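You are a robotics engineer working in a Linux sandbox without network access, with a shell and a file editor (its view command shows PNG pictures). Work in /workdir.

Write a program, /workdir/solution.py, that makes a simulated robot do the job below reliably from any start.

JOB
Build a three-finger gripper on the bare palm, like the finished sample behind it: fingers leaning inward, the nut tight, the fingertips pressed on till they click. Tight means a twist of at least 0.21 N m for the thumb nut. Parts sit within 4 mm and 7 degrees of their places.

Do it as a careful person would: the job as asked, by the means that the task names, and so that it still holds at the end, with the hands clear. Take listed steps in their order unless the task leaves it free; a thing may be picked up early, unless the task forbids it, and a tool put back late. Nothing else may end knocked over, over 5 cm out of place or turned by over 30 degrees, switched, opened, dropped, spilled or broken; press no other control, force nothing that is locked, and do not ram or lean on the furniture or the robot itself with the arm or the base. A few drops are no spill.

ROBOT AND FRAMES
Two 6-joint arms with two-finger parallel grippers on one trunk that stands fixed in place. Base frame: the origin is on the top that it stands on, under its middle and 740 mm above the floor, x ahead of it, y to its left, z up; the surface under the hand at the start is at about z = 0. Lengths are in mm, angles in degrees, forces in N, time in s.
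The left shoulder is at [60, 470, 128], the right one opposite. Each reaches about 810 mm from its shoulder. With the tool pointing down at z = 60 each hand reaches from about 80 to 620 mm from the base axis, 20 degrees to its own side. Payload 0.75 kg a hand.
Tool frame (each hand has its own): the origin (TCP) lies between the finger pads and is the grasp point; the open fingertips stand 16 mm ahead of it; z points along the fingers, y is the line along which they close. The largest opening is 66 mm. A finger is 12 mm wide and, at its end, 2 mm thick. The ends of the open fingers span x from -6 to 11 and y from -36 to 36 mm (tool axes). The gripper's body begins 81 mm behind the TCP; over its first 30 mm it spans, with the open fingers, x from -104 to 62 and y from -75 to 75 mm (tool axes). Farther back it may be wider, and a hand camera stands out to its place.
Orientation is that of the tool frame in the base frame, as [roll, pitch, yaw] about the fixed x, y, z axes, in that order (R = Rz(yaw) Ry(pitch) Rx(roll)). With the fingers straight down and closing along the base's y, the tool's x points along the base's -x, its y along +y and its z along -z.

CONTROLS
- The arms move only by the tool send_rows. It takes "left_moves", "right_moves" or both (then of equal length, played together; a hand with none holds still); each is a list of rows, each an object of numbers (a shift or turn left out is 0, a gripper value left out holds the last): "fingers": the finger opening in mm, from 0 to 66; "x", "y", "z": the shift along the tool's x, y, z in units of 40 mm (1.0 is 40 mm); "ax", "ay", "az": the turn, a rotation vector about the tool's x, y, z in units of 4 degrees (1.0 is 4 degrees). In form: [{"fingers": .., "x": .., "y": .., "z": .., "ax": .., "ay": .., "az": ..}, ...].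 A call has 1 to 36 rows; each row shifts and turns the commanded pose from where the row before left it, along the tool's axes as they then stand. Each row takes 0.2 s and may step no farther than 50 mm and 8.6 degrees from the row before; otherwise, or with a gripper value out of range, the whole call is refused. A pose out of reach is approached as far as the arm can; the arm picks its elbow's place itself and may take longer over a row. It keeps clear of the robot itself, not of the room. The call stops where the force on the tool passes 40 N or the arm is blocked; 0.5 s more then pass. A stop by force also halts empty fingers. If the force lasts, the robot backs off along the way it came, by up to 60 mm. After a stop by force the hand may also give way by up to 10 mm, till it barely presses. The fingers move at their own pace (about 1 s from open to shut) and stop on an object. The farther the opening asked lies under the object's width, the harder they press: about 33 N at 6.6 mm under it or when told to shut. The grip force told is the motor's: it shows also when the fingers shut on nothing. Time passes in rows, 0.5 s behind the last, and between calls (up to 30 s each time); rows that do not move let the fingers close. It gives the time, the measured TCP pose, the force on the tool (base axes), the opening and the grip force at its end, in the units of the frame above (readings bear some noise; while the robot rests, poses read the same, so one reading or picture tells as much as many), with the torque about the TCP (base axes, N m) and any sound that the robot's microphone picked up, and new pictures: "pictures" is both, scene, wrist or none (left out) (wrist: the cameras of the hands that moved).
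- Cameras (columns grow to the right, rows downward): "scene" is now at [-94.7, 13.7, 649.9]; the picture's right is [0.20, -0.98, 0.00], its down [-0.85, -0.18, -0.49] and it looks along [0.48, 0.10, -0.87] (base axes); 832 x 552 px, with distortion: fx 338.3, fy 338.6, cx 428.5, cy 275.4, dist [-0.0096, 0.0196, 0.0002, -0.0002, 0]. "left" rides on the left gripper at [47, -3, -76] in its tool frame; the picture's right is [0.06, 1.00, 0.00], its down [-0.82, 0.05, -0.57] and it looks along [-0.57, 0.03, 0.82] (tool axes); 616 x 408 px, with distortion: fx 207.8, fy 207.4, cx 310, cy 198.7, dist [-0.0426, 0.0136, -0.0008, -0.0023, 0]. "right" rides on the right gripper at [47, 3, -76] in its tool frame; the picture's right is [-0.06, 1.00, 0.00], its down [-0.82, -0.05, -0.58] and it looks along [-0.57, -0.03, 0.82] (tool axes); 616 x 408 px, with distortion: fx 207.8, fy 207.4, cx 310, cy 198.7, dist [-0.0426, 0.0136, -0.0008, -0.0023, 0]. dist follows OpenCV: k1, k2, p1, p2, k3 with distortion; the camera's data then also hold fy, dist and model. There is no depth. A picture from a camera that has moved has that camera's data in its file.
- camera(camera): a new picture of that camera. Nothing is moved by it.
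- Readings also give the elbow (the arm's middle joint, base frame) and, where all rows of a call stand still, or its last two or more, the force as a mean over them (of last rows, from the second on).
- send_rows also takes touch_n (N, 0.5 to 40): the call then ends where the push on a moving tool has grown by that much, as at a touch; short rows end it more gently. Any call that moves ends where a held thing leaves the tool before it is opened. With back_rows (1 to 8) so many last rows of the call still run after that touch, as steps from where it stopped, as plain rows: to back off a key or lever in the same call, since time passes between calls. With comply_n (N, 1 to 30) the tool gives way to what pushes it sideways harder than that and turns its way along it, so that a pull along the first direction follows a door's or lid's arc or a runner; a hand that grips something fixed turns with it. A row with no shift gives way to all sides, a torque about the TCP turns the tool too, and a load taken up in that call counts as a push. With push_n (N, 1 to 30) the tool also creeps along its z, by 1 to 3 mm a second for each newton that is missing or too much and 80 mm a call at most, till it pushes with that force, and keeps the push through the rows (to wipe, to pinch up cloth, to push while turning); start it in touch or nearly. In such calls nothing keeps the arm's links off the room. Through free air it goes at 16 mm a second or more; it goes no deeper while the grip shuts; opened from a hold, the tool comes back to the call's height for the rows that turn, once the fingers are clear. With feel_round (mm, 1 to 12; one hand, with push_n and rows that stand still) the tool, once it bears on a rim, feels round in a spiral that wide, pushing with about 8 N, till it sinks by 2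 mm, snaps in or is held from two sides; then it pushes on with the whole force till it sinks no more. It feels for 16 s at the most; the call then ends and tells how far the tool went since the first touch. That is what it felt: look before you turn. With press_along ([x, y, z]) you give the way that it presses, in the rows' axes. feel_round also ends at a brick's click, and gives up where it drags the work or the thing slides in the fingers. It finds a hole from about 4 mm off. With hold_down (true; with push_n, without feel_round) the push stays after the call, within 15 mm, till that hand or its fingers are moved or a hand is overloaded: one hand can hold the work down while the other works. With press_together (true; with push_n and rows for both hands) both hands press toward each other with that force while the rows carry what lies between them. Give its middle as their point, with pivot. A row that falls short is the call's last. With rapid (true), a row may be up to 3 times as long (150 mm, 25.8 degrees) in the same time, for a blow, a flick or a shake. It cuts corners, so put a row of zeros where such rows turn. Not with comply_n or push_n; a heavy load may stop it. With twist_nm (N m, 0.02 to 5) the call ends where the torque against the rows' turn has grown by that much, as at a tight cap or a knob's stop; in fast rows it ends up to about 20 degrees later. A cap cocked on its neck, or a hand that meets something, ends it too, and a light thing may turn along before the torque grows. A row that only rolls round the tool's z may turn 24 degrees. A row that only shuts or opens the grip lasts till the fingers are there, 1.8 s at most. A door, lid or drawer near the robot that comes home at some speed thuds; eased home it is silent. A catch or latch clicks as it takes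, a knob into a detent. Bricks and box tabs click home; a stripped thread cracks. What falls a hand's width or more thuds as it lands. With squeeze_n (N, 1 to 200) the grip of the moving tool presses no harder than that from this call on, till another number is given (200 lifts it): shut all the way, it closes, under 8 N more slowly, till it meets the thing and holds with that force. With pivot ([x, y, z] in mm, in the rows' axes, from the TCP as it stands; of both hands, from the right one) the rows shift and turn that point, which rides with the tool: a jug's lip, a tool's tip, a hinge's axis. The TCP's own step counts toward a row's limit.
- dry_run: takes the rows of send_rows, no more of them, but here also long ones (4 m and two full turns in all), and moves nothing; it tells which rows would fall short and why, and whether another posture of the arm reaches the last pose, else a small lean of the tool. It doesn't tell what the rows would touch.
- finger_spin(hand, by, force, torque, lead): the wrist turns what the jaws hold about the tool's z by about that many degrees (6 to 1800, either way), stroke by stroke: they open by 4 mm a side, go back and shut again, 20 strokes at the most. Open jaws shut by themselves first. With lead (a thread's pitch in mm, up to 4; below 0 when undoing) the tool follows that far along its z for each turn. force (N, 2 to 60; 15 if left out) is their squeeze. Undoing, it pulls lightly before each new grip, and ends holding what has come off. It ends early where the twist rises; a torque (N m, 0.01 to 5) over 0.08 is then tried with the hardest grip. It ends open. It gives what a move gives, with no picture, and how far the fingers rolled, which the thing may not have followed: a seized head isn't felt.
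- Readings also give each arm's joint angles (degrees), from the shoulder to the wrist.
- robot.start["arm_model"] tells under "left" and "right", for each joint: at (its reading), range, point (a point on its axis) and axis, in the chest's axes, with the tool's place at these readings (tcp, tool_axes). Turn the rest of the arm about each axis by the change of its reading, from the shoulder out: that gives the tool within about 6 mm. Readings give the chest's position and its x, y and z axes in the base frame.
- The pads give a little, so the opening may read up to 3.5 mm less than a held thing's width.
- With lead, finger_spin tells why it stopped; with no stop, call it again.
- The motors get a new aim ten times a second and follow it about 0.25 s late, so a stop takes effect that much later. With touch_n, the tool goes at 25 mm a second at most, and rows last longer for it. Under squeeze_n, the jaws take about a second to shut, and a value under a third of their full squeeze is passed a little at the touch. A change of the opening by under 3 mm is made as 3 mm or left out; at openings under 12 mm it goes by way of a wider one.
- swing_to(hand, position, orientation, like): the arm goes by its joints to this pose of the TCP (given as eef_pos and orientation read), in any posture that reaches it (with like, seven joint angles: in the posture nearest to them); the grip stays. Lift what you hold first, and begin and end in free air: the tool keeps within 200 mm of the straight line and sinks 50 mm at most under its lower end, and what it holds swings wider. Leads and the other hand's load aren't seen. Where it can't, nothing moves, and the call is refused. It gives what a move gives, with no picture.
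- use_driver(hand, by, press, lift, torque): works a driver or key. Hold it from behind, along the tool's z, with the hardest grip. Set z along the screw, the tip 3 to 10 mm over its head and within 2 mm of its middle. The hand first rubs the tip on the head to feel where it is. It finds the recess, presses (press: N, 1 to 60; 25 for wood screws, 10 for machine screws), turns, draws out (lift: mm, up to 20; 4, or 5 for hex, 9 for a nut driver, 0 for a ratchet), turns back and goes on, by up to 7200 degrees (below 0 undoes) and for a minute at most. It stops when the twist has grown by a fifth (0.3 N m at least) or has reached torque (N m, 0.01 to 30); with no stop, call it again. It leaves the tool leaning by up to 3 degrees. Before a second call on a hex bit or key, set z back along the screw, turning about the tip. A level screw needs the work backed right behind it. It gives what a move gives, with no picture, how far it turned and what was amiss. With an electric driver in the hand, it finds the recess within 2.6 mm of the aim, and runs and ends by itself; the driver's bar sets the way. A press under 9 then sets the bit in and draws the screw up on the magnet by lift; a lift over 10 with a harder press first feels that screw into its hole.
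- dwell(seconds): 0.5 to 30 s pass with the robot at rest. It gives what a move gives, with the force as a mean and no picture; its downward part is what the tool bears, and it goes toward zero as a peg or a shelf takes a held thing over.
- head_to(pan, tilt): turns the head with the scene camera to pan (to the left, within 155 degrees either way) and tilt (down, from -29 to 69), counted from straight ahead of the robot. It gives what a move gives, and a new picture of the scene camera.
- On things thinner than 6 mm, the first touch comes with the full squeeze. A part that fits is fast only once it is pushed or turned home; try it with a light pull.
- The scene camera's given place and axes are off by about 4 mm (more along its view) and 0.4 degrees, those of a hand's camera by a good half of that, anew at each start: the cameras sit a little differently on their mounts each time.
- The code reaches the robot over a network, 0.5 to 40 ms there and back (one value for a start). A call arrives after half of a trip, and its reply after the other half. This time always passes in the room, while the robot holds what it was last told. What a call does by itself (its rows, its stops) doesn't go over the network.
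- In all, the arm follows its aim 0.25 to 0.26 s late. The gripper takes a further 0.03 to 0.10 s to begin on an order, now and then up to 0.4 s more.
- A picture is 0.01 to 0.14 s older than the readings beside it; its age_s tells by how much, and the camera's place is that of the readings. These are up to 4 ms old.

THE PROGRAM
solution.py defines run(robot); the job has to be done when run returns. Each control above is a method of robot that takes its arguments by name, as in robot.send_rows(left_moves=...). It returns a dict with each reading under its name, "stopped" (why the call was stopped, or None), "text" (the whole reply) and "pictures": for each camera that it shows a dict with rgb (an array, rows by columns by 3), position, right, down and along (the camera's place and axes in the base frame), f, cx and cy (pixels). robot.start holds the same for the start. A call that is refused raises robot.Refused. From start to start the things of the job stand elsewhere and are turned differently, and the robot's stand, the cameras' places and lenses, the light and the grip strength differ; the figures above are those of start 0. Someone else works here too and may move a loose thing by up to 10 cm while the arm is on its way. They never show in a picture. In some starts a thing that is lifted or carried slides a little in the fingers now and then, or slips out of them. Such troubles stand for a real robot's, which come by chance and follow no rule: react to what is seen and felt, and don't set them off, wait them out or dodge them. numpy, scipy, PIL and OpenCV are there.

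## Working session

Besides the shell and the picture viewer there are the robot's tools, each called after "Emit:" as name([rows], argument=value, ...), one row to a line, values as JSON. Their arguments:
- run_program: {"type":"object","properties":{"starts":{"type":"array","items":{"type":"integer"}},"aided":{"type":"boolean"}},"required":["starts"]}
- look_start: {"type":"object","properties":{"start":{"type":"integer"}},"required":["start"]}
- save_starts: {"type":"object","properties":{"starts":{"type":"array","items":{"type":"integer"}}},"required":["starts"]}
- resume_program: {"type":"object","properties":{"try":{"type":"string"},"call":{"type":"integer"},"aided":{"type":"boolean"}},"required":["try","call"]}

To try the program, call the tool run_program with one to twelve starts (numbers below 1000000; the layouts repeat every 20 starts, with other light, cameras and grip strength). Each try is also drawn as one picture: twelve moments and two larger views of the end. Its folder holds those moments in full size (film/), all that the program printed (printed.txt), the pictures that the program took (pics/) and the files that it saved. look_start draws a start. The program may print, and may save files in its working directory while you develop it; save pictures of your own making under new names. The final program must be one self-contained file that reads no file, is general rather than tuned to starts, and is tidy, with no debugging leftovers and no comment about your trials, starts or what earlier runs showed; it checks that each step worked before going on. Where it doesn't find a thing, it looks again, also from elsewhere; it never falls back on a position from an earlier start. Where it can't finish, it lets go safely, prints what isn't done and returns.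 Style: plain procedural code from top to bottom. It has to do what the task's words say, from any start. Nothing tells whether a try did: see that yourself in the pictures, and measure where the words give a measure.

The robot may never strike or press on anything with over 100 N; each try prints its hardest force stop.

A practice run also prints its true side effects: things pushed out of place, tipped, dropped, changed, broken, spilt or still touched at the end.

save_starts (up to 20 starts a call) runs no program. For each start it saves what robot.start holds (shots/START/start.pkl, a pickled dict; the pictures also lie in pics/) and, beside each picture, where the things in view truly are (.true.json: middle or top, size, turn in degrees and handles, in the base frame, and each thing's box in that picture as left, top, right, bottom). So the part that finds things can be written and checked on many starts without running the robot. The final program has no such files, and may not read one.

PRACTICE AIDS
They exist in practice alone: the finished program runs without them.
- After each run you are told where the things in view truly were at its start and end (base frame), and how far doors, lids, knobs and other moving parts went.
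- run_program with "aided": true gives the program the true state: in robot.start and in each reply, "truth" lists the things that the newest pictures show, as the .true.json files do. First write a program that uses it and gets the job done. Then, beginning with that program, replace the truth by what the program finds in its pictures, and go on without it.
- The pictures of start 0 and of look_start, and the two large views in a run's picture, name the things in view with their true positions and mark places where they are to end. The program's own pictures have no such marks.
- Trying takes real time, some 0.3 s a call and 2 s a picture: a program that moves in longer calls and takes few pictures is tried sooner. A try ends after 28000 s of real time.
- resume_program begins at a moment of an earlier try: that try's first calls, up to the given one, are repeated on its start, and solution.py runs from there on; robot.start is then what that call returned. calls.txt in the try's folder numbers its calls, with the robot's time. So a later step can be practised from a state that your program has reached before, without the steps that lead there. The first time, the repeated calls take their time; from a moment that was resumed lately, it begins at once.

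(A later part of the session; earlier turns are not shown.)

View /workdir/runs/041_start270/film.png

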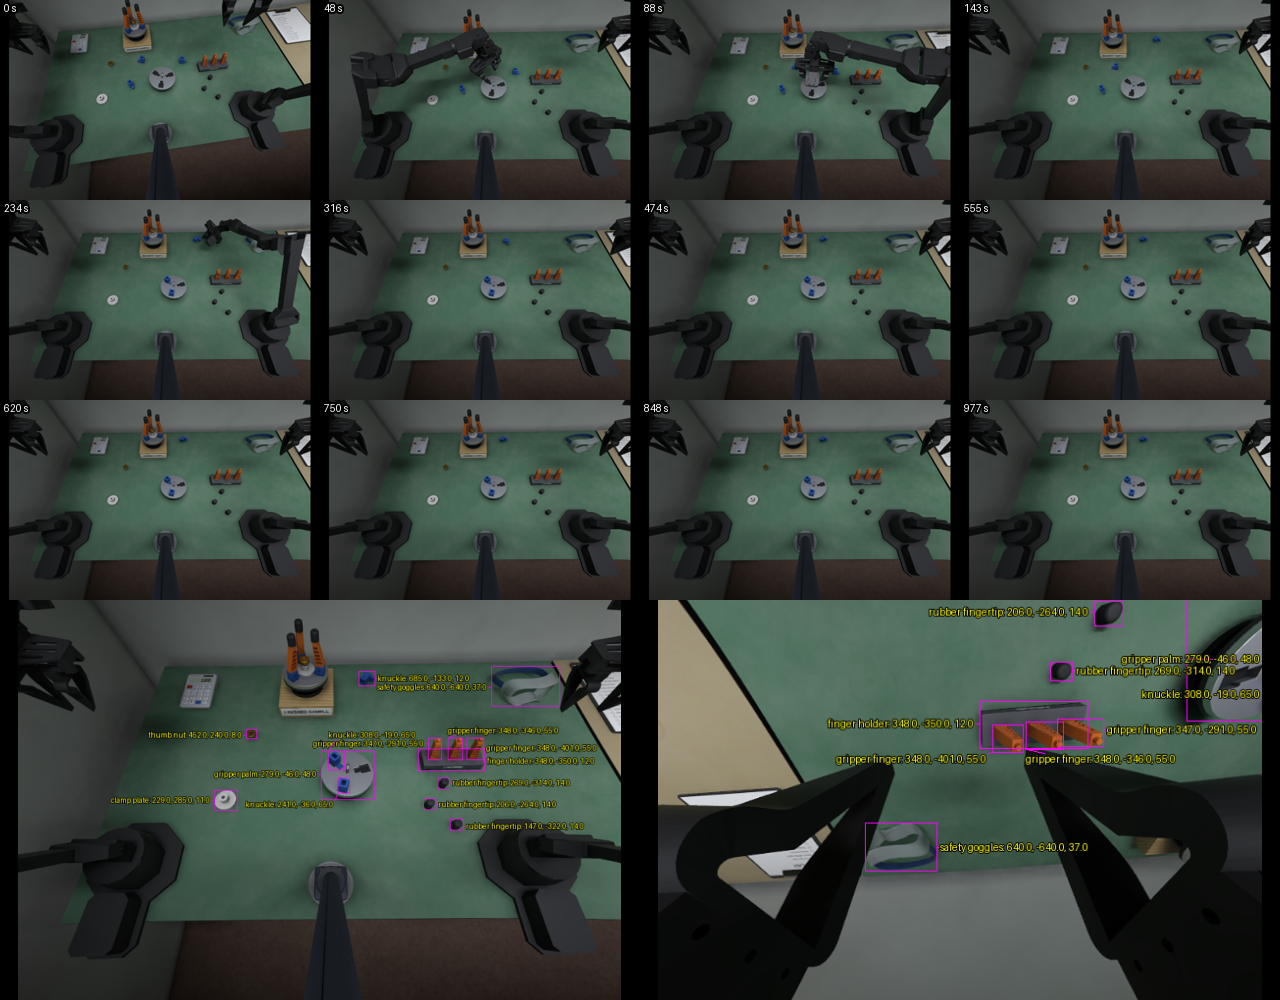

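```bash
cd /workdir && cat src/i_handle.py src/k_job.py
```

```text
# ---------------------------------------------------------------- taking and putting down

PADS = np.array([3.3, 0.0, 8.0])
JAW_END = np.array([3.3, 0.0, 16.5])
# An upward force beyond what the joints' friction feigns.
BEARING = 12.0
# How far and toward which side the hand may lean when it pushes a part along.
LEANS = [(0, 0), *itertools.product((22, 44), range(0, 360, 45))]
# How the hand may lean outward and sideways, and roll, for a look at a part.
VIEWPOINTS = [(20, 0, 0), (-5, 0, 0), (45, 0, 0), (20, 25, 0), (20, -25, 0), (10, 20, 80), (10, -20, -80)]


def shows(thing, fit):
    return fit.share + 0.4 * min(1, fit.cover / FILL[thing.kind]) > 0.78


def refute(cell, thing):
    cell.refuted[thing.kind].append(middle_of(thing))
    forget(cell, thing)
    raise Trouble(f"the {thing.kind} is not where it was seen")


def above_table(shape, pose):
    return shift(z=max(0, -1 - lowest([(shape, pose)]))) @ pose


def fit_hosted(cell, view, thing):
    """Fits a part that stands in the holder or in a seat, after its host."""
    if thing.on.kind != "holder":
        return track(cell, view, thing, (4, 4, 3, 3, 3, 4), 10)
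    fit = track(cell, view, thing.on, (12, 12, 3, 1, 1, 4), 22, range(-8, 9, 4))
    if shows(thing.on, fit):
        shift_all(cell, thing.on, fit.change)
    return track(cell, view, thing, (2, 2, 1, 2, 2, 3), 3)


def first_look(cell, arm, thing):
    """Finds a part from near by. One that may have fallen is tried in all the ways and places that it can lie."""
    view, fallen = wrist_view(arm), has_fallen(thing)
    both = Record(**{**vars(view), "earlier": thing.views[-3:] if fallen else []})
    if thing.on:
        fit = fit_hosted(cell, view, thing)
    else:
        yaws = (-20, -10, 0, 10, 20) if fallen or thing.shape.period else (0,)
        free = fallen and (thing.examined or not on_table(thing))
        fit = track(cell, both, thing, (6, 6, 5, 4, 4, 8) if free else (12, 12, 0.2, 0.7, 0.7, 8), 25, yaws)
        if thing.kind in LOOK_ALIKES:
            fit, askew = (fit_alike(both, thing.kind, fit.pose, all_but(cell, [thing]), way) for way in (free, True))
            askew.pose = askew.pose if free else at_rest(thing.kind, askew.pose)
            fit = askew if askew.amount > 1.3 * fit.amount or askew.share > fit.share + 0.25 else fit
    if fallen or fit.share < (0.45 if thing.on else 0.6):
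        for other in search(both, thing.kind, without(cell.things, [thing]), 1, tops_for(cell, thing.kind)):
            better = other.share + other.support > fit.share + fit.support + 0.05 * (not fallen) or not shows(thing, fit)
            if better and other.share > 0.55 and norm((other.pose - thing.pose)[:2, 3]) < 150:
                fit, thing.on = other, None
    if not shows(thing, fit):
        refute(cell, thing)
    thing.pose, thing.examined = above_table(thing.shape, fit.pose), True
    thing.views.append(view)


def approach(cell, carry):
    """Brings the open hand before the part and looks at it. Says whether the planned grasp still serves."""
    arm, thing, grasp = cell.arms[carry.side], carry.thing, carry.grasp
    thing.pose = carry.start
    set_jaws(arm, grasp.width + 20)
    arm.failed.append(thing.pose @ grasp.pose)
    travel(cell, arm, thing.pose @ grasp.pose @ shift(z=-STAND_OFF))
    arm.failed.pop()
    first_look(cell, arm, thing)
    thing.pose = min(alike(thing.kind, thing.pose), key=lambda pose: norm(to_step(inv(carry.start) @ pose)[3:]))
    change = to_step(inv(carry.start) @ thing.pose)
    return (norm(change[:3]) < 30 and norm(change[3:]) < 30 and room_in_joints(arm, thing.pose @ grasp.pose) > 3
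            and elbow_room(arm, grasp, thing.pose, 35, cloud_of(all_but(cell, [thing]))) > 0)


def seize(arm, thing, grasp):
    """Goes the last of the way to a part, or until the jaws' ends bear on something, and shuts the jaws on it."""
    goal, opening = thing.pose @ grasp.pose, arm.opening
    move_straight(arm, goal @ shift(z=-11))
    nudge(arm, goal @ shift(z=-5), PADS)
    sag = sag_of(arm)
    nudge(arm, goal, PADS)
    if arm.force[2] < BEARING:
        settle(arm, goal, PADS, along=2.5, tries=2)
    if arm.force[2] > BEARING:
        ease_off(arm, sag)
    if norm(miss_of(arm, goal, PADS)[:3]) > 8:
        raise Trouble(f"the {arm.side} hand does not get to the {thing.kind}")
    tool = tool_pose(arm)
    set_jaws(arm, 0)
    if not grasp.width - 6 < arm.opening < grasp.width + 3:
        shut = arm.opening
        set_jaws(arm, opening)
        move_straight(arm, tool @ shift(z=-STAND_OFF))
        raise Trouble(f"the jaws shut to {shut:.0f} mm on the {thing.kind}")
    arm.held, arm.grasp, arm.grip, arm.mishaps = thing, grasp, squared(inv(tool) @ thing.pose, grasp), 0
    thing.on = None


def pick(cell, carry):
    arm, thing, grasp = cell.arms[carry.side], carry.thing, carry.grasp
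    arm.failed.append(thing.pose @ grasp.pose)
    thing.views.clear()
    move_straight(arm, thing.pose @ grasp.pose @ shift(z=-26))
    fit = track(cell, wrist_view(arm), thing, (2, 2, 2, 1.5, 1.5, 2) if has_fallen(thing) else (2, 2, 0.3, 0.7, 0.7, 2), 5)
    if not shows(thing, fit):
        refute(cell, thing)
    thing.pose = above_table(thing.shape, fit.pose) if has_fallen(thing) else fit.pose
    seize(arm, thing, grasp)
    arm.failed.pop()
    move_straight(arm, shift(z=35) @ thing.pose @ inv(arm.grip), 6)
    see_grip(arm, wrist_view(arm))


def squared(grip, grasp):
    """The pose of a part in the hand once the jaws have centred it and turned it square to them."""
    slip = to_step(grip @ grasp.pose)
    return from_step(slip * [1, 0, 1, 0, 1, 0]) @ inv(grasp.pose)


def see_grip(arm, view):
    """Corrects where the held part is in the hand, and hides it from further use of the picture."""
    thing, tool = arm.held, tool_pose(arm)
    pads, ray = tool @ shift(*PADS), arm.mount[:3, 2] * [1, 0, 1]
    fit = best_fit(view, [[(thing.shape, tool @ arm.grip)]], [], (1, 0.5, 1, 0.7, 2, 0.7), 3, tool)
    for pitches, depths in (([0], [0]), (range(-24, 25, 6), (0, -8, 8))):
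        if fit.share < 0.7:
            guesses = [[(thing.shape, pads @ shift(*depth * ray) @ turn("y", pitch) @ inv(pads) @ tool @ arm.grip)]
                       for pitch in pitches for depth in depths]
            slipped = best_fit(view, guesses, [], (4, 0.5, 4, 0.7, 5, 0.7), 24, tool, keep=7)
            fit = slipped if slipped.share > fit.share + 0.07 else fit
    if fit.share < 0.35:
        raise Trouble(f"the {thing.kind} does not show in the hand")
    arm.grip, thing.pose = inv(tool) @ fit.pose, fit.pose
    view.hand.append((thing.shape, thing.pose))


def let_go(arm, wider=14):
    """Opens the jaws by that much and draws them straight back."""
    thing = arm.held
    thing.pose = tool_pose(arm) @ arm.grip
    set_jaws(arm, arm.grasp.width + wider)
    arm.held = None
    move_straight(arm, tool_pose(arm) @ shift(z=-35), 8)
    return thing


def put_down(cell, arm, pose):
    travel(cell, arm, shift(z=25) @ pose @ inv(arm.grip))
    with contextlib.suppress(Trouble):
        see_grip(arm, wrist_view(arm))
    middle = place(arm.grip, arm.held.shape.middle)
    settle(arm, shift(z=6) @ pose @ inv(arm.grip), middle, across=3, along=2, tries=3)
    settle(arm, shift(z=-1) @ pose @ inv(arm.grip), middle, across=3, along=1.8, tries=2)
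    thing = let_go(arm)
    thing.pose, thing.examined = at_rest(thing.kind, shift(*(thing.pose - pose)[:2, 3]) @ pose), False


def lay_down(cell, arm):
    """Puts what the hand holds on a free spot of the table."""
    carry = cheapest(tumbles(cell, arm.held, starts_of(cell, arm.held), -1))
    if carry.cost == np.inf:
        raise Trouble(f"there is no place for the {arm.held.kind}")
    put_down(cell, arm, carry.end)


def examine(cell, thing):
    """Looks at a part from where the least of it is hidden and, if it isn't round, its profile shows."""
    points, others = place(thing.pose, thing.shape.skin), all_but(cell, [thing])

    def merit(arm, goal):
        eye = (goal @ arm.mount)[:3, 3]
        ray = middle_of(thing) - eye
        covered = np.mean(np.any([hidden(points, eye, *body, -2) for body in others], axis=0))
        return 0.6 * bool(thing.shape.period) * abs(ray @ thing.pose[:3, 1]) / norm(ray) - covered - norm(ray) / 600

    ways = [(arm, viewpoint(cell, arm, middle_of(thing), outward, sideways, roll))
            for arm in cell.arms.values() for outward, sideways, roll in VIEWPOINTS]
    ways = [(arm, goal) for arm, goal in ways if goal is not None]
    if not ways:
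        forget(cell, thing)
        raise Trouble(f"the {thing.kind} is out of reach")
    arm, goal = max(ways, key=lambda way: merit(*way))
    clear_for(cell, arm)
    set_jaws(arm, 66)
    travel(cell, arm, goal)
    first_look(cell, arm, thing)


def shoves(cell, thing):
    """The ways to push a part along with shut jaws, each as the tool's poses, with its cost."""
    cloud = cloud_of(all_but(cell, [thing]))
    cloud = cloud[norm(cloud - middle_of(thing), axis=1) < 330]
    own, middle = place(thing.pose, thing.shape.skin), middle_of(thing)
    for way in range(0, 360, 30):
        ahead = turn("z", way)[:3, 0]
        rooms = [gap(moved(bodies_of([thing]), shift(*length * ahead + 4 * UP)), cloud) for length in (0, 15, 30, 45, 60)]
        if min(rooms[1:]) < min(rooms[0], 3) - 2:
            continue
        start = middle - ahead * (((middle - own) @ ahead).max() + 14)
        start[2] = max(own[:, 2].min() + 8, middle[2] - 3)
        end = (middle + 60 * ahead)[:2]
        merit = (norm(cloud[:, :2] - end, axis=1) - cloud[:, 2] / 4).min(initial=60) - max(0, norm(end - [280, 0]) - 200) / 4
        for arm, (lean, side), roll in itertools.product(cell.arms.values(), LEANS, range(0, 360, 90)):
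            tool = shift(*start) @ turn("z", side) @ turn("y", lean) @ turn("z", way - side + roll) @ DOWN @ shift(*-JAW_END)
            poses = [tool @ shift(z=-45)] + [shift(*length * ahead) @ tool for length in (0, 25, 50, 70)]
            if min(room_in_joints(arm, pose) for pose in poses) > 12:
                yield Record(arm=arm, poses=poses, cost=lean / 5 - merit, cloud=cloud)


def shove(cell, thing):
    """Pushes a part that no grasp can take toward free room."""
    for way in sorted(shoves(cell, thing), key=lambda way: way.cost):
        arm, own = way.arm, place(thing.pose, thing.shape.skin)
        if (all(clearance(arm, joints(arm, pose), 0, way.cloud) > 3 for pose in way.poses)
                and all(clearance(arm, joints(arm, pose), 0, own) > 2 for pose in way.poses[:2])):
            clear_for(cell, arm)
            set_jaws(arm, 0)
            travel(cell, arm, way.poses[0])
            forget(cell, thing)
            settle(arm, way.poses[1], JAW_END, across=3, tries=2)
            move_straight(arm, way.poses[-1], 8)
            move_straight(arm, way.poses[-1] @ shift(z=-45), 8)
            raise Trouble(f"the {thing.kind} had to be pushed clear")
    raise Trouble(f"no grasp brings the {thing.kind} to its place")


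# ---------------------------------------------------------------- the job

MOST_STEPS = 70
MOST_TROUBLES = 20


def make_cell(robot):
    cell = Record(robot=robot, arms={side: make_arm(robot, side) for side in ("left", "right")}, scene_error=np.eye(4))
    cell.things = [make_thing("mast", np.eye(4))] + [make_thing("base", shift(*arm.shoulder[:2])) for arm in cell.arms.values()]
    cell.palm, cell.calibrated, cell.refuted = None, False, {kind: [] for kind in WANTED}
    return cell


def setbacks(cell):
    """What can end a step early: a check that fails, a call that is refused, a picture that allows no fit."""
    return Trouble, cell.robot.Refused, ValueError, cv2.error


def carry_one(cell, kind):
    """Mounts one part of that kind, or brings one nearer to being mounted. Fingers that lie need the most room and go first."""
    things = held_parts(cell) or [thing for thing in loose(cell, kind) if kind == "finger" and not thing.on] or loose(cell, kind)
    if not things:
        raise Trouble(f"no loose {kind} is in sight")
    for thing in without(things, held_parts(cell)):
        if has_fallen(thing) and not thing.examined:
            examine(cell, thing)
            return
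    carry = plan(cell, things, open_seats(cell, things[0].kind))
    if carry.cost == np.inf:
        if held_parts(cell):
            raise Trouble(f"the {things[0].kind} can't go on as it is held")
        (shove if things[0].examined else examine)(cell, things[0])
        return
    arm = cell.arms[carry.side]
    clear_for(cell, arm)
    if not arm.held:
        if not approach(cell, carry):
            return
        pick(cell, carry)
    if carry.seat:
        mount(cell, carry)
    else:
        put_down(cell, arm, carry.end)


def next_step(cell):
    """Does the first thing that is not yet done. Returns False when there is none."""
    for kind in ORDER:
        for thing in mounted(cell, kind):
            if kind in ("nut", "tip") and not thing.fast and not held_parts(cell):
                (tighten if kind == "nut" else press_home)(cell, thing)
                return True
        if open_seats(cell, kind):
            carry_one(cell, kind)
            return True
    return False


def inspect(cell):
    """Looks the gripper over with a hand's camera: what sits in its seats, what is gone, what lies loose on the palm."""
    arm = min(cell.arms.values(), key=lambda arm: norm(arm.shoulder - cell.palm.pose[:3, 3]) + 1000 * bool(arm.held))
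    clear_for(cell, arm)
    set_jaws(arm, 66)
    views, lost = [], missing(cell, "finger") or missing(cell, "tip")
    unseen = [(SHAPES["sample"], cell.palm.pose @ shift(z=-40))] if lost and mounted(cell, "nut") else []
    for outward, sideways, roll in ((10, 0, 0), (-10, 0, -90), (0, 0, 110)):
        goal = viewpoint(cell, arm, place(cell.palm.pose, PALM_TOP * UP), outward, sideways, roll, unseen)
        if goal is not None:
            travel(cell, arm, goal, unseen)
            views.append(wrist_view(arm))
            see_host(cell, views[-1], cell.palm)
            views[-1].palm = cell.palm.pose
    for view in views:
        change = cell.palm.pose @ inv(view.palm)
        view.pose, view.back, view.hand = change @ view.pose, view.back @ inv(change), moved(view.hand, change)
    for kind in ORDER if views else ():
        for thing in mounted(cell, kind):
            bare = len(with_load(cell, thing)) == 1 and not (kind in ("knuckle", "plate") and mounted(cell, "nut"))
            if bare and not (kind == "nut" and thing.fast):
                fits = [fit_seat(cell, view, thing, seat_of(thing)) for view in views]
                thing.fast = thing.fast and any(fit.home for fit in fits)
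                if not any(fit.sits for fit in fits):
                    forget(cell, thing)
        for seat in open_seats(cell, kind) if missing(cell, kind) else ():
            thing = make_thing(kind, None)
            fit = max((fit_seat(cell, view, thing, seat) for view in views), key=lambda fit: fit.shows + fit.share)
            if fit.shows and fit.share > 0.55 and missing(cell, kind):
                cell.things.append(thing)
                thing.pose = fit.pose
                if fit.sits:
                    take_as_seated(thing, seat, fit)
        for view in views:
            fits = search(view, kind, cell.things, missing(cell, kind), tops_for(cell, kind)) if missing(cell, kind) else []
            cell.things += [make_thing(kind, fit.pose, views=[view]) for fit in fits if fit.share > 0.5]
    park(cell, arm)


def back_off(cell):
    """Gets both hands away from the work; what is still held stays held."""
    for arm in cell.arms.values():
        play(arm, [{}])
        if arm.held and abs(arm.opening - arm.grasp.width) > 6:
            forget(cell, arm.held)
            arm.held = None
        if not arm.held and 4 < arm.opening < 38:
            set_jaws(arm, arm.opening + 10)
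        if tool_pose(arm)[2, 3] < 230:
            move_joints(arm, [raised(arm, arm.q + arm.bias, 45)], 8)


def take_stock(cell, troubles):
    """Finds out where everything is, at the start and after a trouble."""
    back_off(cell)
    survey(cell)
    if not cell.calibrated:
        calibrate(cell, troubles)
    for arm in cell.arms.values():
        arm.mishaps += 1
        if arm.held and arm.mishaps > 1:
            lay_down(cell, arm)
            park(cell, arm)
    if any(missing(cell, kind) or mounted(cell, kind) for kind in ORDER):
        inspect(cell)
        look_around(cell)
    for kind in WANTED:
        if missing(cell, kind):
            cell.refuted[kind].clear()


def build(cell):
    """Works through the job, taking stock anew after each trouble."""
    troubles, upset = 0, True
    for _ in range(MOST_STEPS):
        try:
            if upset:
                take_stock(cell, troubles)
                upset = False
            if not next_step(cell):
                inspect(cell)
                if not next_step(cell):
                    return
        except setbacks(cell) as trouble:
            print("Trouble:", trouble)
            troubles, upset = troubles + 1, True
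            if troubles > MOST_TROUBLES:
                return


def stand_clear(cell):
    """Puts on the table what is still held and takes both hands away."""
    for _ in range(3):
        try:
            back_off(cell)
            for arm in sorted(cell.arms.values(), key=lambda arm: bool(arm.held)):
                if arm.held:
                    lay_down(cell, arm)
                park(cell, arm)
            return
        except setbacks(cell) as trouble:
            print("Trouble:", trouble)


def report(cell):
    undone = []
    for kind in ORDER:
        done = [thing for thing in mounted(cell, kind) if thing.fast or kind not in ("nut", "tip")] if cell.palm else []
        if len(done) < WANTED[kind]:
            undone.append(f"{kind} ({len(done)} of {WANTED[kind]} done)")
    print("Not done: " + ", ".join(undone) if undone else "The gripper is built.")


def run(robot):
    cell = make_cell(robot)
    build(cell)
    stand_clear(cell)
    report(cell)
```

```bash
cd /workdir && cat dev/raw.py; ls runs/041_start270/pics | grep png | tr '\n' ' '; cat src/h_grasps.py
```

```text
import cv2,numpy as np,glob,sys,os
run=sys.argv[1].replace('_','_start'); H=int(os.environ.get('H',230)); W=1400; ims=[]
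for n in map(int,sys.argv[2:]):
    f=glob.glob('/workdir/runs/%s/pics/%03d_*.png'%(run,n))[0]; im=cv2.imread(f)
    im=im[60:380,250:700] if 'scene' in f else im[20:260,190:430] if os.environ.get('Z') else im
    im=(255*(im/255.)**0.7).astype(np.uint8); im=cv2.resize(im,(int(im.shape[1]*H/im.shape[0]),H),interpolation=cv2.INTER_AREA if im.shape[0]>H else cv2.INTER_CUBIC)
    cv2.putText(im,str(n),(4,16),0,0.5,(0,255,255),1); ims.append(im)
rows=[[]]
for i in ims:
    if sum(j.shape[1] for j in rows[-1])+i.shape[1]>W: rows.append([])
    rows[-1].append(i)
W=max(sum(j.shape[1] for j in r) for r in rows)
cv2.imwrite('/tmp/m.png',np.vstack([np.pad(np.hstack(r),((0,0),(0,W-sum(j.shape[1] for j in r)),(0,0))) for r in rows]))
000_left.png 000_right.png 000_scene.png 007_scene.png 012_left.png 015_left.png 018_left.png 021_left.png 024_left.png 030_right.png 033_right.png 036_right.png 039_right.png 042_right.png 045_scene.png 049_right.png 051_right.png 058_right.png 064_scene.png 068_right.png 073_left.png 075_left.png 084_left.png 087_left.png 092_left.png 103_left.png 107_left.png 109_left.png 115_left.png 119_left.png 125_left.png 134_left.png 149_scene.png 152_right.png 154_right.png 158_right.png 163_right.png 175_scene.png 178_right.png 180_right.png 184_right.png 188_right.png 202_scene.png 205_right.png 207_right.png 211_right.png 215_right.png 226_scene.png 229_right.png 231_right.png 234_right.png 239_right.png 244_scene.png 247_right.png 249_right.png 252_right.png 257_scene.png 260_right.png 262_right.png 265_right.png 270_scene.png 273_right.png 275_right.png 278_right.png 283_scene.png 286_right.png 288_right.png 291_right.png 296_scene.png 299_right.png 301_right.png 304_right.png 308_scene.png 311_right.png 313_right.png 316_right.png 320_scene.png 323_right.png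 325_right.png 328_right.png 332_scene.png 335_right.png 337_right.png 340_right.png 344_scene.png 347_right.png 349_right.png 352_right.png 356_scene.png 359_right.png 361_right.png 364_right.png 368_scene.png 371_right.png 373_right.png 376_right.png 380_scene.png 383_right.png 385_right.png 388_right.png 392_scene.png 395_right.png 397_right.png 400_right.png 404_scene.png 407_right.png 409_right.png 412_right.png 416_scene.png 419_right.png 421_right.png 424_right.png 

# ---------------------------------------------------------------- choosing grasps

# Where the jaws can take each part: a frame in the part whose y is the closing line, the part's width there,
# how far the jaws' ends may reach past that line (best first), and how much worse that place is than the best.
GRIPS = {
    "knuckle": [(shift(z=28), 24.0, (8.5, 6), 0), (shift(z=28) @ turn("z", 90), 24.2, (8.5, 6), 0)],
    "finger": [(shift(-6, 0, 56), 18.0, (8.5, 5), 0),
               (shift(-5, 0, 50) @ turn("y", -10.3) @ turn("z", 90), 20.0, (8.5, 5), 1),
               (shift(z=23) @ turn("z", 90), 24.4, (5,), 6)],
    "plate": [(shift(z=15.5), 23.8, (6.5,), 0), (shift(z=2.7), 58.0, (6,), 6)],
    "nut": [(shift(z=10.5), 29.6, (7,), 0), (shift(z=8.5), 29.6, (3,), 3)],
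    "tip": [(shift(z=14), 22.0, (8.5, 6), 0)],
}
STAND_OFF = 55


def grasps_of(kind):
    """The ways to hold a part: each with the tool's pose in the part's frame."""
    shape, grasps = SHAPES[kind], []
    for frame, width, depths, cost in GRIPS[kind]:
        for depth, pitch, flip in itertools.product(depths, range(-165 if shape.period else 0, 181, 15), (0, 180)):
            pose = frame @ turn("y", pitch) @ DOWN @ turn("z", flip) @ shift(-3.3, 0, depth - 16.5)
            if gap([(HAND, pose)] + jaws_at(pose, width + 8), shape.skin) > 1:
                grasps.append(Record(number=len(grasps), pose=pose, width=width, cost=cost + (depths[0] - depth) / 2))
    return grasps


GRASPS = {kind: grasps_of(kind) for kind in GRIPS}


def strain(arm, grasp, pose, rise):
    """How awkward it is for the arm to hold a part at that pose and to lift it; infinite where it can't."""
    tool = pose @ grasp.pose
    if tool[2, 2] > -0.45 or abs(tool[2, 1]) > 0.3:
        return np.inf
    room = min(room_in_joints(arm, each) for each in (tool, shift(z=rise) @ tool, tool @ shift(z=-STAND_OFF)))
    if room < 6:
        return np.inf
    q, steps = joints(arm, tool), [to_step(inv(failed) @ tool) for failed in arm.failed]
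    failures = sum(norm(step[:3]) < 20 and norm(step[3:]) < 25 for step in steps)
    cost = (angle_between(tool[:3, 2], -UP) / 28) ** 2 + (max(0, 32 - room) / 14) ** 2 + abs(q[3]) / 90 + abs(q[5]) / 150
    return cost + 4 * failures if failures < 2 else np.inf


def elbow_room(arm, grasp, pose, rise, cloud):
    tool = pose @ grasp.pose
    stops = (tool, tool @ shift(z=-25), tool @ shift(z=-STAND_OFF), shift(z=rise) @ tool)
    return min(clearance(arm, joints(arm, each), grasp.width + 14, cloud) for each in stops)


def best_hold(arm, grasp, poses, rise, cloud):
    """Of several poses of a part, the best for this grasp, and its cost."""
    best = Record(cost=np.inf, pose=None)
    for cost, pose in sorted(((strain(arm, grasp, pose, rise), pose) for pose in poses), key=lambda pair: pair[0]):
        if cost >= best.cost:
            break
        room = elbow_room(arm, grasp, pose, rise, cloud)
        cost += max(0, 8 - room) / 4
        if room > 1.5 and cost < best.cost:
            best = Record(cost=cost, pose=pose)
    return best


def holds(cell, thing, poses, rise, among=None):
    """For each arm and grasp that can hold the thing in one of these poses: the best such pose and its cost."""
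    found, cloud = {}, cloud_of(all_but(cell, [thing]))
    cloud = cloud[norm(cloud - poses[0][:3, 3], axis=1) < 330]
    for side, number in sorted(among or itertools.product(cell.arms, range(len(GRASPS[thing.kind])))):
        hold = best_hold(cell.arms[side], GRASPS[thing.kind][number], poses, rise, cloud)
        if hold.pose is not None:
            found[side, number] = hold
    return found


def best_carry(thing, starts, ends, seat=None, extra=0.0):
    """The cheapest arm and grasp that serve at both ends."""
    grasps = GRASPS[thing.kind]
    return cheapest(Record(thing=thing, side=side, grasp=grasps[number], seat=seat, start=start.pose, end=ends[side, number].pose,
                           cost=start.cost + 1.5 * ends[side, number].cost + grasps[number].cost + extra)
                    for (side, number), start in starts.items() if (side, number) in ends)


def free_spots(cell, thing):
    """Places on the table between the arms with room round them, best first."""
    cloud = cloud_of(all_but(cell, [thing]))[:, :2]
    spots = []
    for x, y in itertools.product(range(120, 421, 20), range(-200, 201, 20)):
        room = norm(cloud - [x, y], axis=1).min() - thing.shape.radius
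        far = max(norm(arm.shoulder[:2] - [x, y]) for arm in cell.arms.values())
        if room > 25:
            spots.append((far - 4 * min(room, 60), np.array([x, y])))
    chosen = []
    for _, spot in sorted(spots, key=lambda pair: pair[0]):
        if all(norm(spot - other) > 70 for other in chosen):
            chosen.append(spot)
    return chosen[:4]


def cheapest(carries):
    return min(carries, key=lambda carry: carry.cost, default=Record(cost=np.inf))


def starts_of(cell, thing):
    """The holds in which the thing can be taken, or the one in which it is held."""
    for side, arm in cell.arms.items():
        if arm.held is thing:
            return {(side, arm.grasp.number): Record(cost=0.0, pose=thing.pose)}
    return holds(cell, thing, alike(thing.kind, thing.pose), 35)


def ends_at(cell, thing, seat):
    return holds(cell, thing, alike(seat.kind, seat_pose(seat)), seat.entry + 25)


def plan(cell, things, seats):
    """The best next carry: one of the things to one of the seats, else to a place where it can be taken better.

    Such a place is a free spot of the table or, for a finger that lies, a slot of the holder.
    """
    starts = [(thing, starts_of(cell, thing)) for thing in things]
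    ends = [(seat, ends_at(cell, things[0], seat)) for seat in seats]
    best = cheapest(best_carry(thing, start, end, seat) for thing, start in starts for seat, end in ends)
    if best.cost > 9 and things[0].kind == "finger":
        slots = [(seat, ends_at(cell, things[0], seat)) for seat in open_slots(cell) if things[0].on is None]
        best = cheapest([best, *moves_between_seats(cell, starts, ends),
                         *(best_carry(thing, start, end, seat, 8) for thing, start in starts for seat, end in slots)])
        ends += [(seat, {key: Record(cost=hold.cost + 5, pose=hold.pose) for key, hold in end.items()}) for seat, end in slots]
    for thing, start in starts:
        if best.cost > 8.5 and start:
            best = detour(cell, thing, start, [end for _, end in ends], best)
    if best.cost == np.inf:
        best = cheapest(carry for thing, start in starts for carry in tumbles(cell, thing, start, thing.pose[2, 2] + 0.4))
    return best


def moves_between_seats(cell, starts, ends):
    """A finger can move on from a seat that is easier to fill."""
    for finger in () if held_parts(cell) else mounted(cell, "finger"):
        here = starts_of(cell, finger)
        refill = cheapest(best_carry(thing, start, here) for thing, start in starts).cost
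        yield from (best_carry(finger, here, end, seat, refill + 3) for seat, end in ends)


def detour(cell, thing, start, ends, best):
    """A carry to a place on the table from which the thing can go on, if that beats the best so far."""
    useful = set().union(*ends)
    for spot, rest in itertools.product(free_spots(cell, thing), thing.shape.rests[thing.kind == "finger":]):
        for yaw in range(0, 360, 45) if thing.shape.period or abs(rest[2, 2]) < 0.99 else [0]:
            poses = alike(thing.kind, shift(*spot) @ turn("z", yaw) @ rest)
            there = holds(cell, thing, poses, 35, start)
            if useful and best_carry(thing, start, there).cost + 3 < best.cost:
                between = holds(cell, thing, poses, 35, useful)
                onward = cheapest(best_carry(thing, between, end) for end in ends).cost
                best = cheapest([best, best_carry(thing, start, there, None, onward + 3)])
            if best.cost < 8.5:
                return best
    return best


def tumbles(cell, thing, start, upright):
    """Carries that end just over the table, steady or not, with the thing's z pointing up by at least that much."""
    cloud, spots = cloud_of(all_but(cell, [thing])), free_spots(cell, thing)[:2]
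    for (side, number), lean in itertools.product(start, range(-60, 61, 15)):
        grasp, tool = GRASPS[thing.kind][number], turn("y", lean) @ DOWN
        pose = tool @ inv(grasp.pose)
        foot = lowest([(thing.shape, pose)])
        lift = max(-foot, 6 - lowest([(HAND, tool), *jaws_at(tool, grasp.width)]))
        if pose[2, 2] >= upright and lift + foot < 40:
            poses = [shift(*spot, lift) @ turn("z", yaw) @ pose for spot in spots for yaw in range(0, 360, 45)]
            end = best_hold(cell.arms[side], grasp, poses, 35, cloud)
            yield best_carry(thing, start, {(side, number): end}, None, 40 * (1 - pose[2, 2]) + (lift + foot) / 3)
```

```bash
cd /workdir && sed -n 44,66p runs/041_start270/calls.txt | cut -c1-260; echo ...; sed -n 148,260p runs/041_start270/calls.txt | cut -c1-120
```

```text
44 120.1 s send_rows
45 120.8 s send_rows
46 124.2 s send_rows
47 125.2 s head_to
48 128.9 s send_rows
49 133.2 s send_rows
50 134.0 s send_rows
51 143.0 s send_rows
52 144.1 s send_rows
53 148.2 s send_rows
54 148.9 s send_rows
55 150.5 s send_rows
56 151.2 s send_rows
57 152.0 s send_rows
58 152.8 s send_rows
59 153.5 s send_rows
60 154.2 s send_rows
61 154.9 s send_rows
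62 156.1 s send_rows
63 157.8 s send_rows
64 158.5 s send_rows
65 164.4 s send_rows
66 165.1 s send_rows
...
148 328.7 s send_rows
149 329.4 s send_rows
150 337.3 s send_rows
151 338.2 s send_rows
152 338.9 s send_rows
153 346.3 s send_rows
154 347.1 s send_rows
155 351.9 s send_rows
156 352.6 s send_rows
157 356.4 s send_rows
158 364.2 s send_rows
159 366.3 s send_rows
160 367.7 s send_rows
161 368.4 s send_rows
162 370.8 s send_rows
163 372.9 s send_rows
164 373.6 s send_rows
165 374.3 s send_rows
166 376.1 s send_rows
167 382.4 s send_rows
168 383.4 s head_to
169 386.1 s send_rows
170 391.0 s send_rows
171 391.8 s send_rows
172 396.2 s send_rows
173 396.9 s send_rows
174 404.8 s send_rows
175 405.7 s send_rows
176 406.4 s send_rows
177 413.8 s send_rows
178 414.6 s send_rows
179 419.4 s send_rows
180 420.1 s send_rows
181 423.5 s send_rows
182 429.1 s send_rows
183 430.4 s send_rows
184 432.8 s send_rows
185 434.5 s send_rows
186 435.2 s send_rows
187 435.9 s send_rows
188 437.6 s send_rows
189 442.2 s send_rows
190 443.2 s head_to
191 445.9 s send_rows
192 450.6 s send_rows
193 451.4 s send_rows
194 455.8 s send_rows
195 456.5 s send_rows
196 464.4 s send_rows
197 465.5 s send_rows
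198 466.2 s send_rows
199 473.6 s send_rows
200 474.4 s send_rows
201 479.0 s send_rows
202 479.7 s send_rows
203 482.5 s send_rows
204 483.2 s send_rows
205 484.9 s send_rows
206 489.6 s send_rows
207 490.6 s head_to
208 491.9 s send_rows
209 496.7 s send_rows
210 497.4 s send_rows
211 501.9 s send_rows
212 502.6 s send_rows
213 510.6 s send_rows
214 511.8 s send_rows
215 512.5 s send_rows
216 520.0 s send_rows
217 521.4 s send_rows
218 522.1 s send_rows
219 523.1 s head_to
220 524.5 s send_rows
221 529.2 s send_rows
222 529.9 s send_rows
223 534.4 s send_rows
224 535.1 s send_rows
225 543.0 s send_rows
226 544.1 s send_rows
227 544.8 s send_rows
228 552.2 s send_rows
229 553.6 s send_rows
230 554.3 s send_rows
231 555.4 s head_to
232 556.7 s send_rows
233 561.5 s send_rows
234 562.2 s send_rows
235 566.7 s send_rows
236 567.4 s send_rows
237 575.2 s send_rows
238 576.2 s send_rows
239 576.9 s send_rows
240 584.3 s send_rows
241 585.8 s send_rows
242 586.5 s send_rows
243 587.5 s head_to
244 588.9 s send_rows
245 593.7 s send_rows
246 594.4 s send_rows
247 598.8 s send_rows
248 599.5 s send_rows
249 607.4 s send_rows
250 608.3 s send_rows
251 609.1 s send_rows
252 616.5 s send_rows
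253 617.9 s send_rows
254 618.6 s send_rows
255 619.7 s head_to
256 621.0 s send_rows
257 625.8 s send_rows
258 626.6 s send_rows
259 631.0 s send_rows
260 631.7 s send_rows
```

```bash
cd /workdir && python dev/raw.py 041_270 45 49 51 58 64 68 149 158 163 175 184 188 202 211 215 226 234 239 244 252
```

```text
(no output)
```

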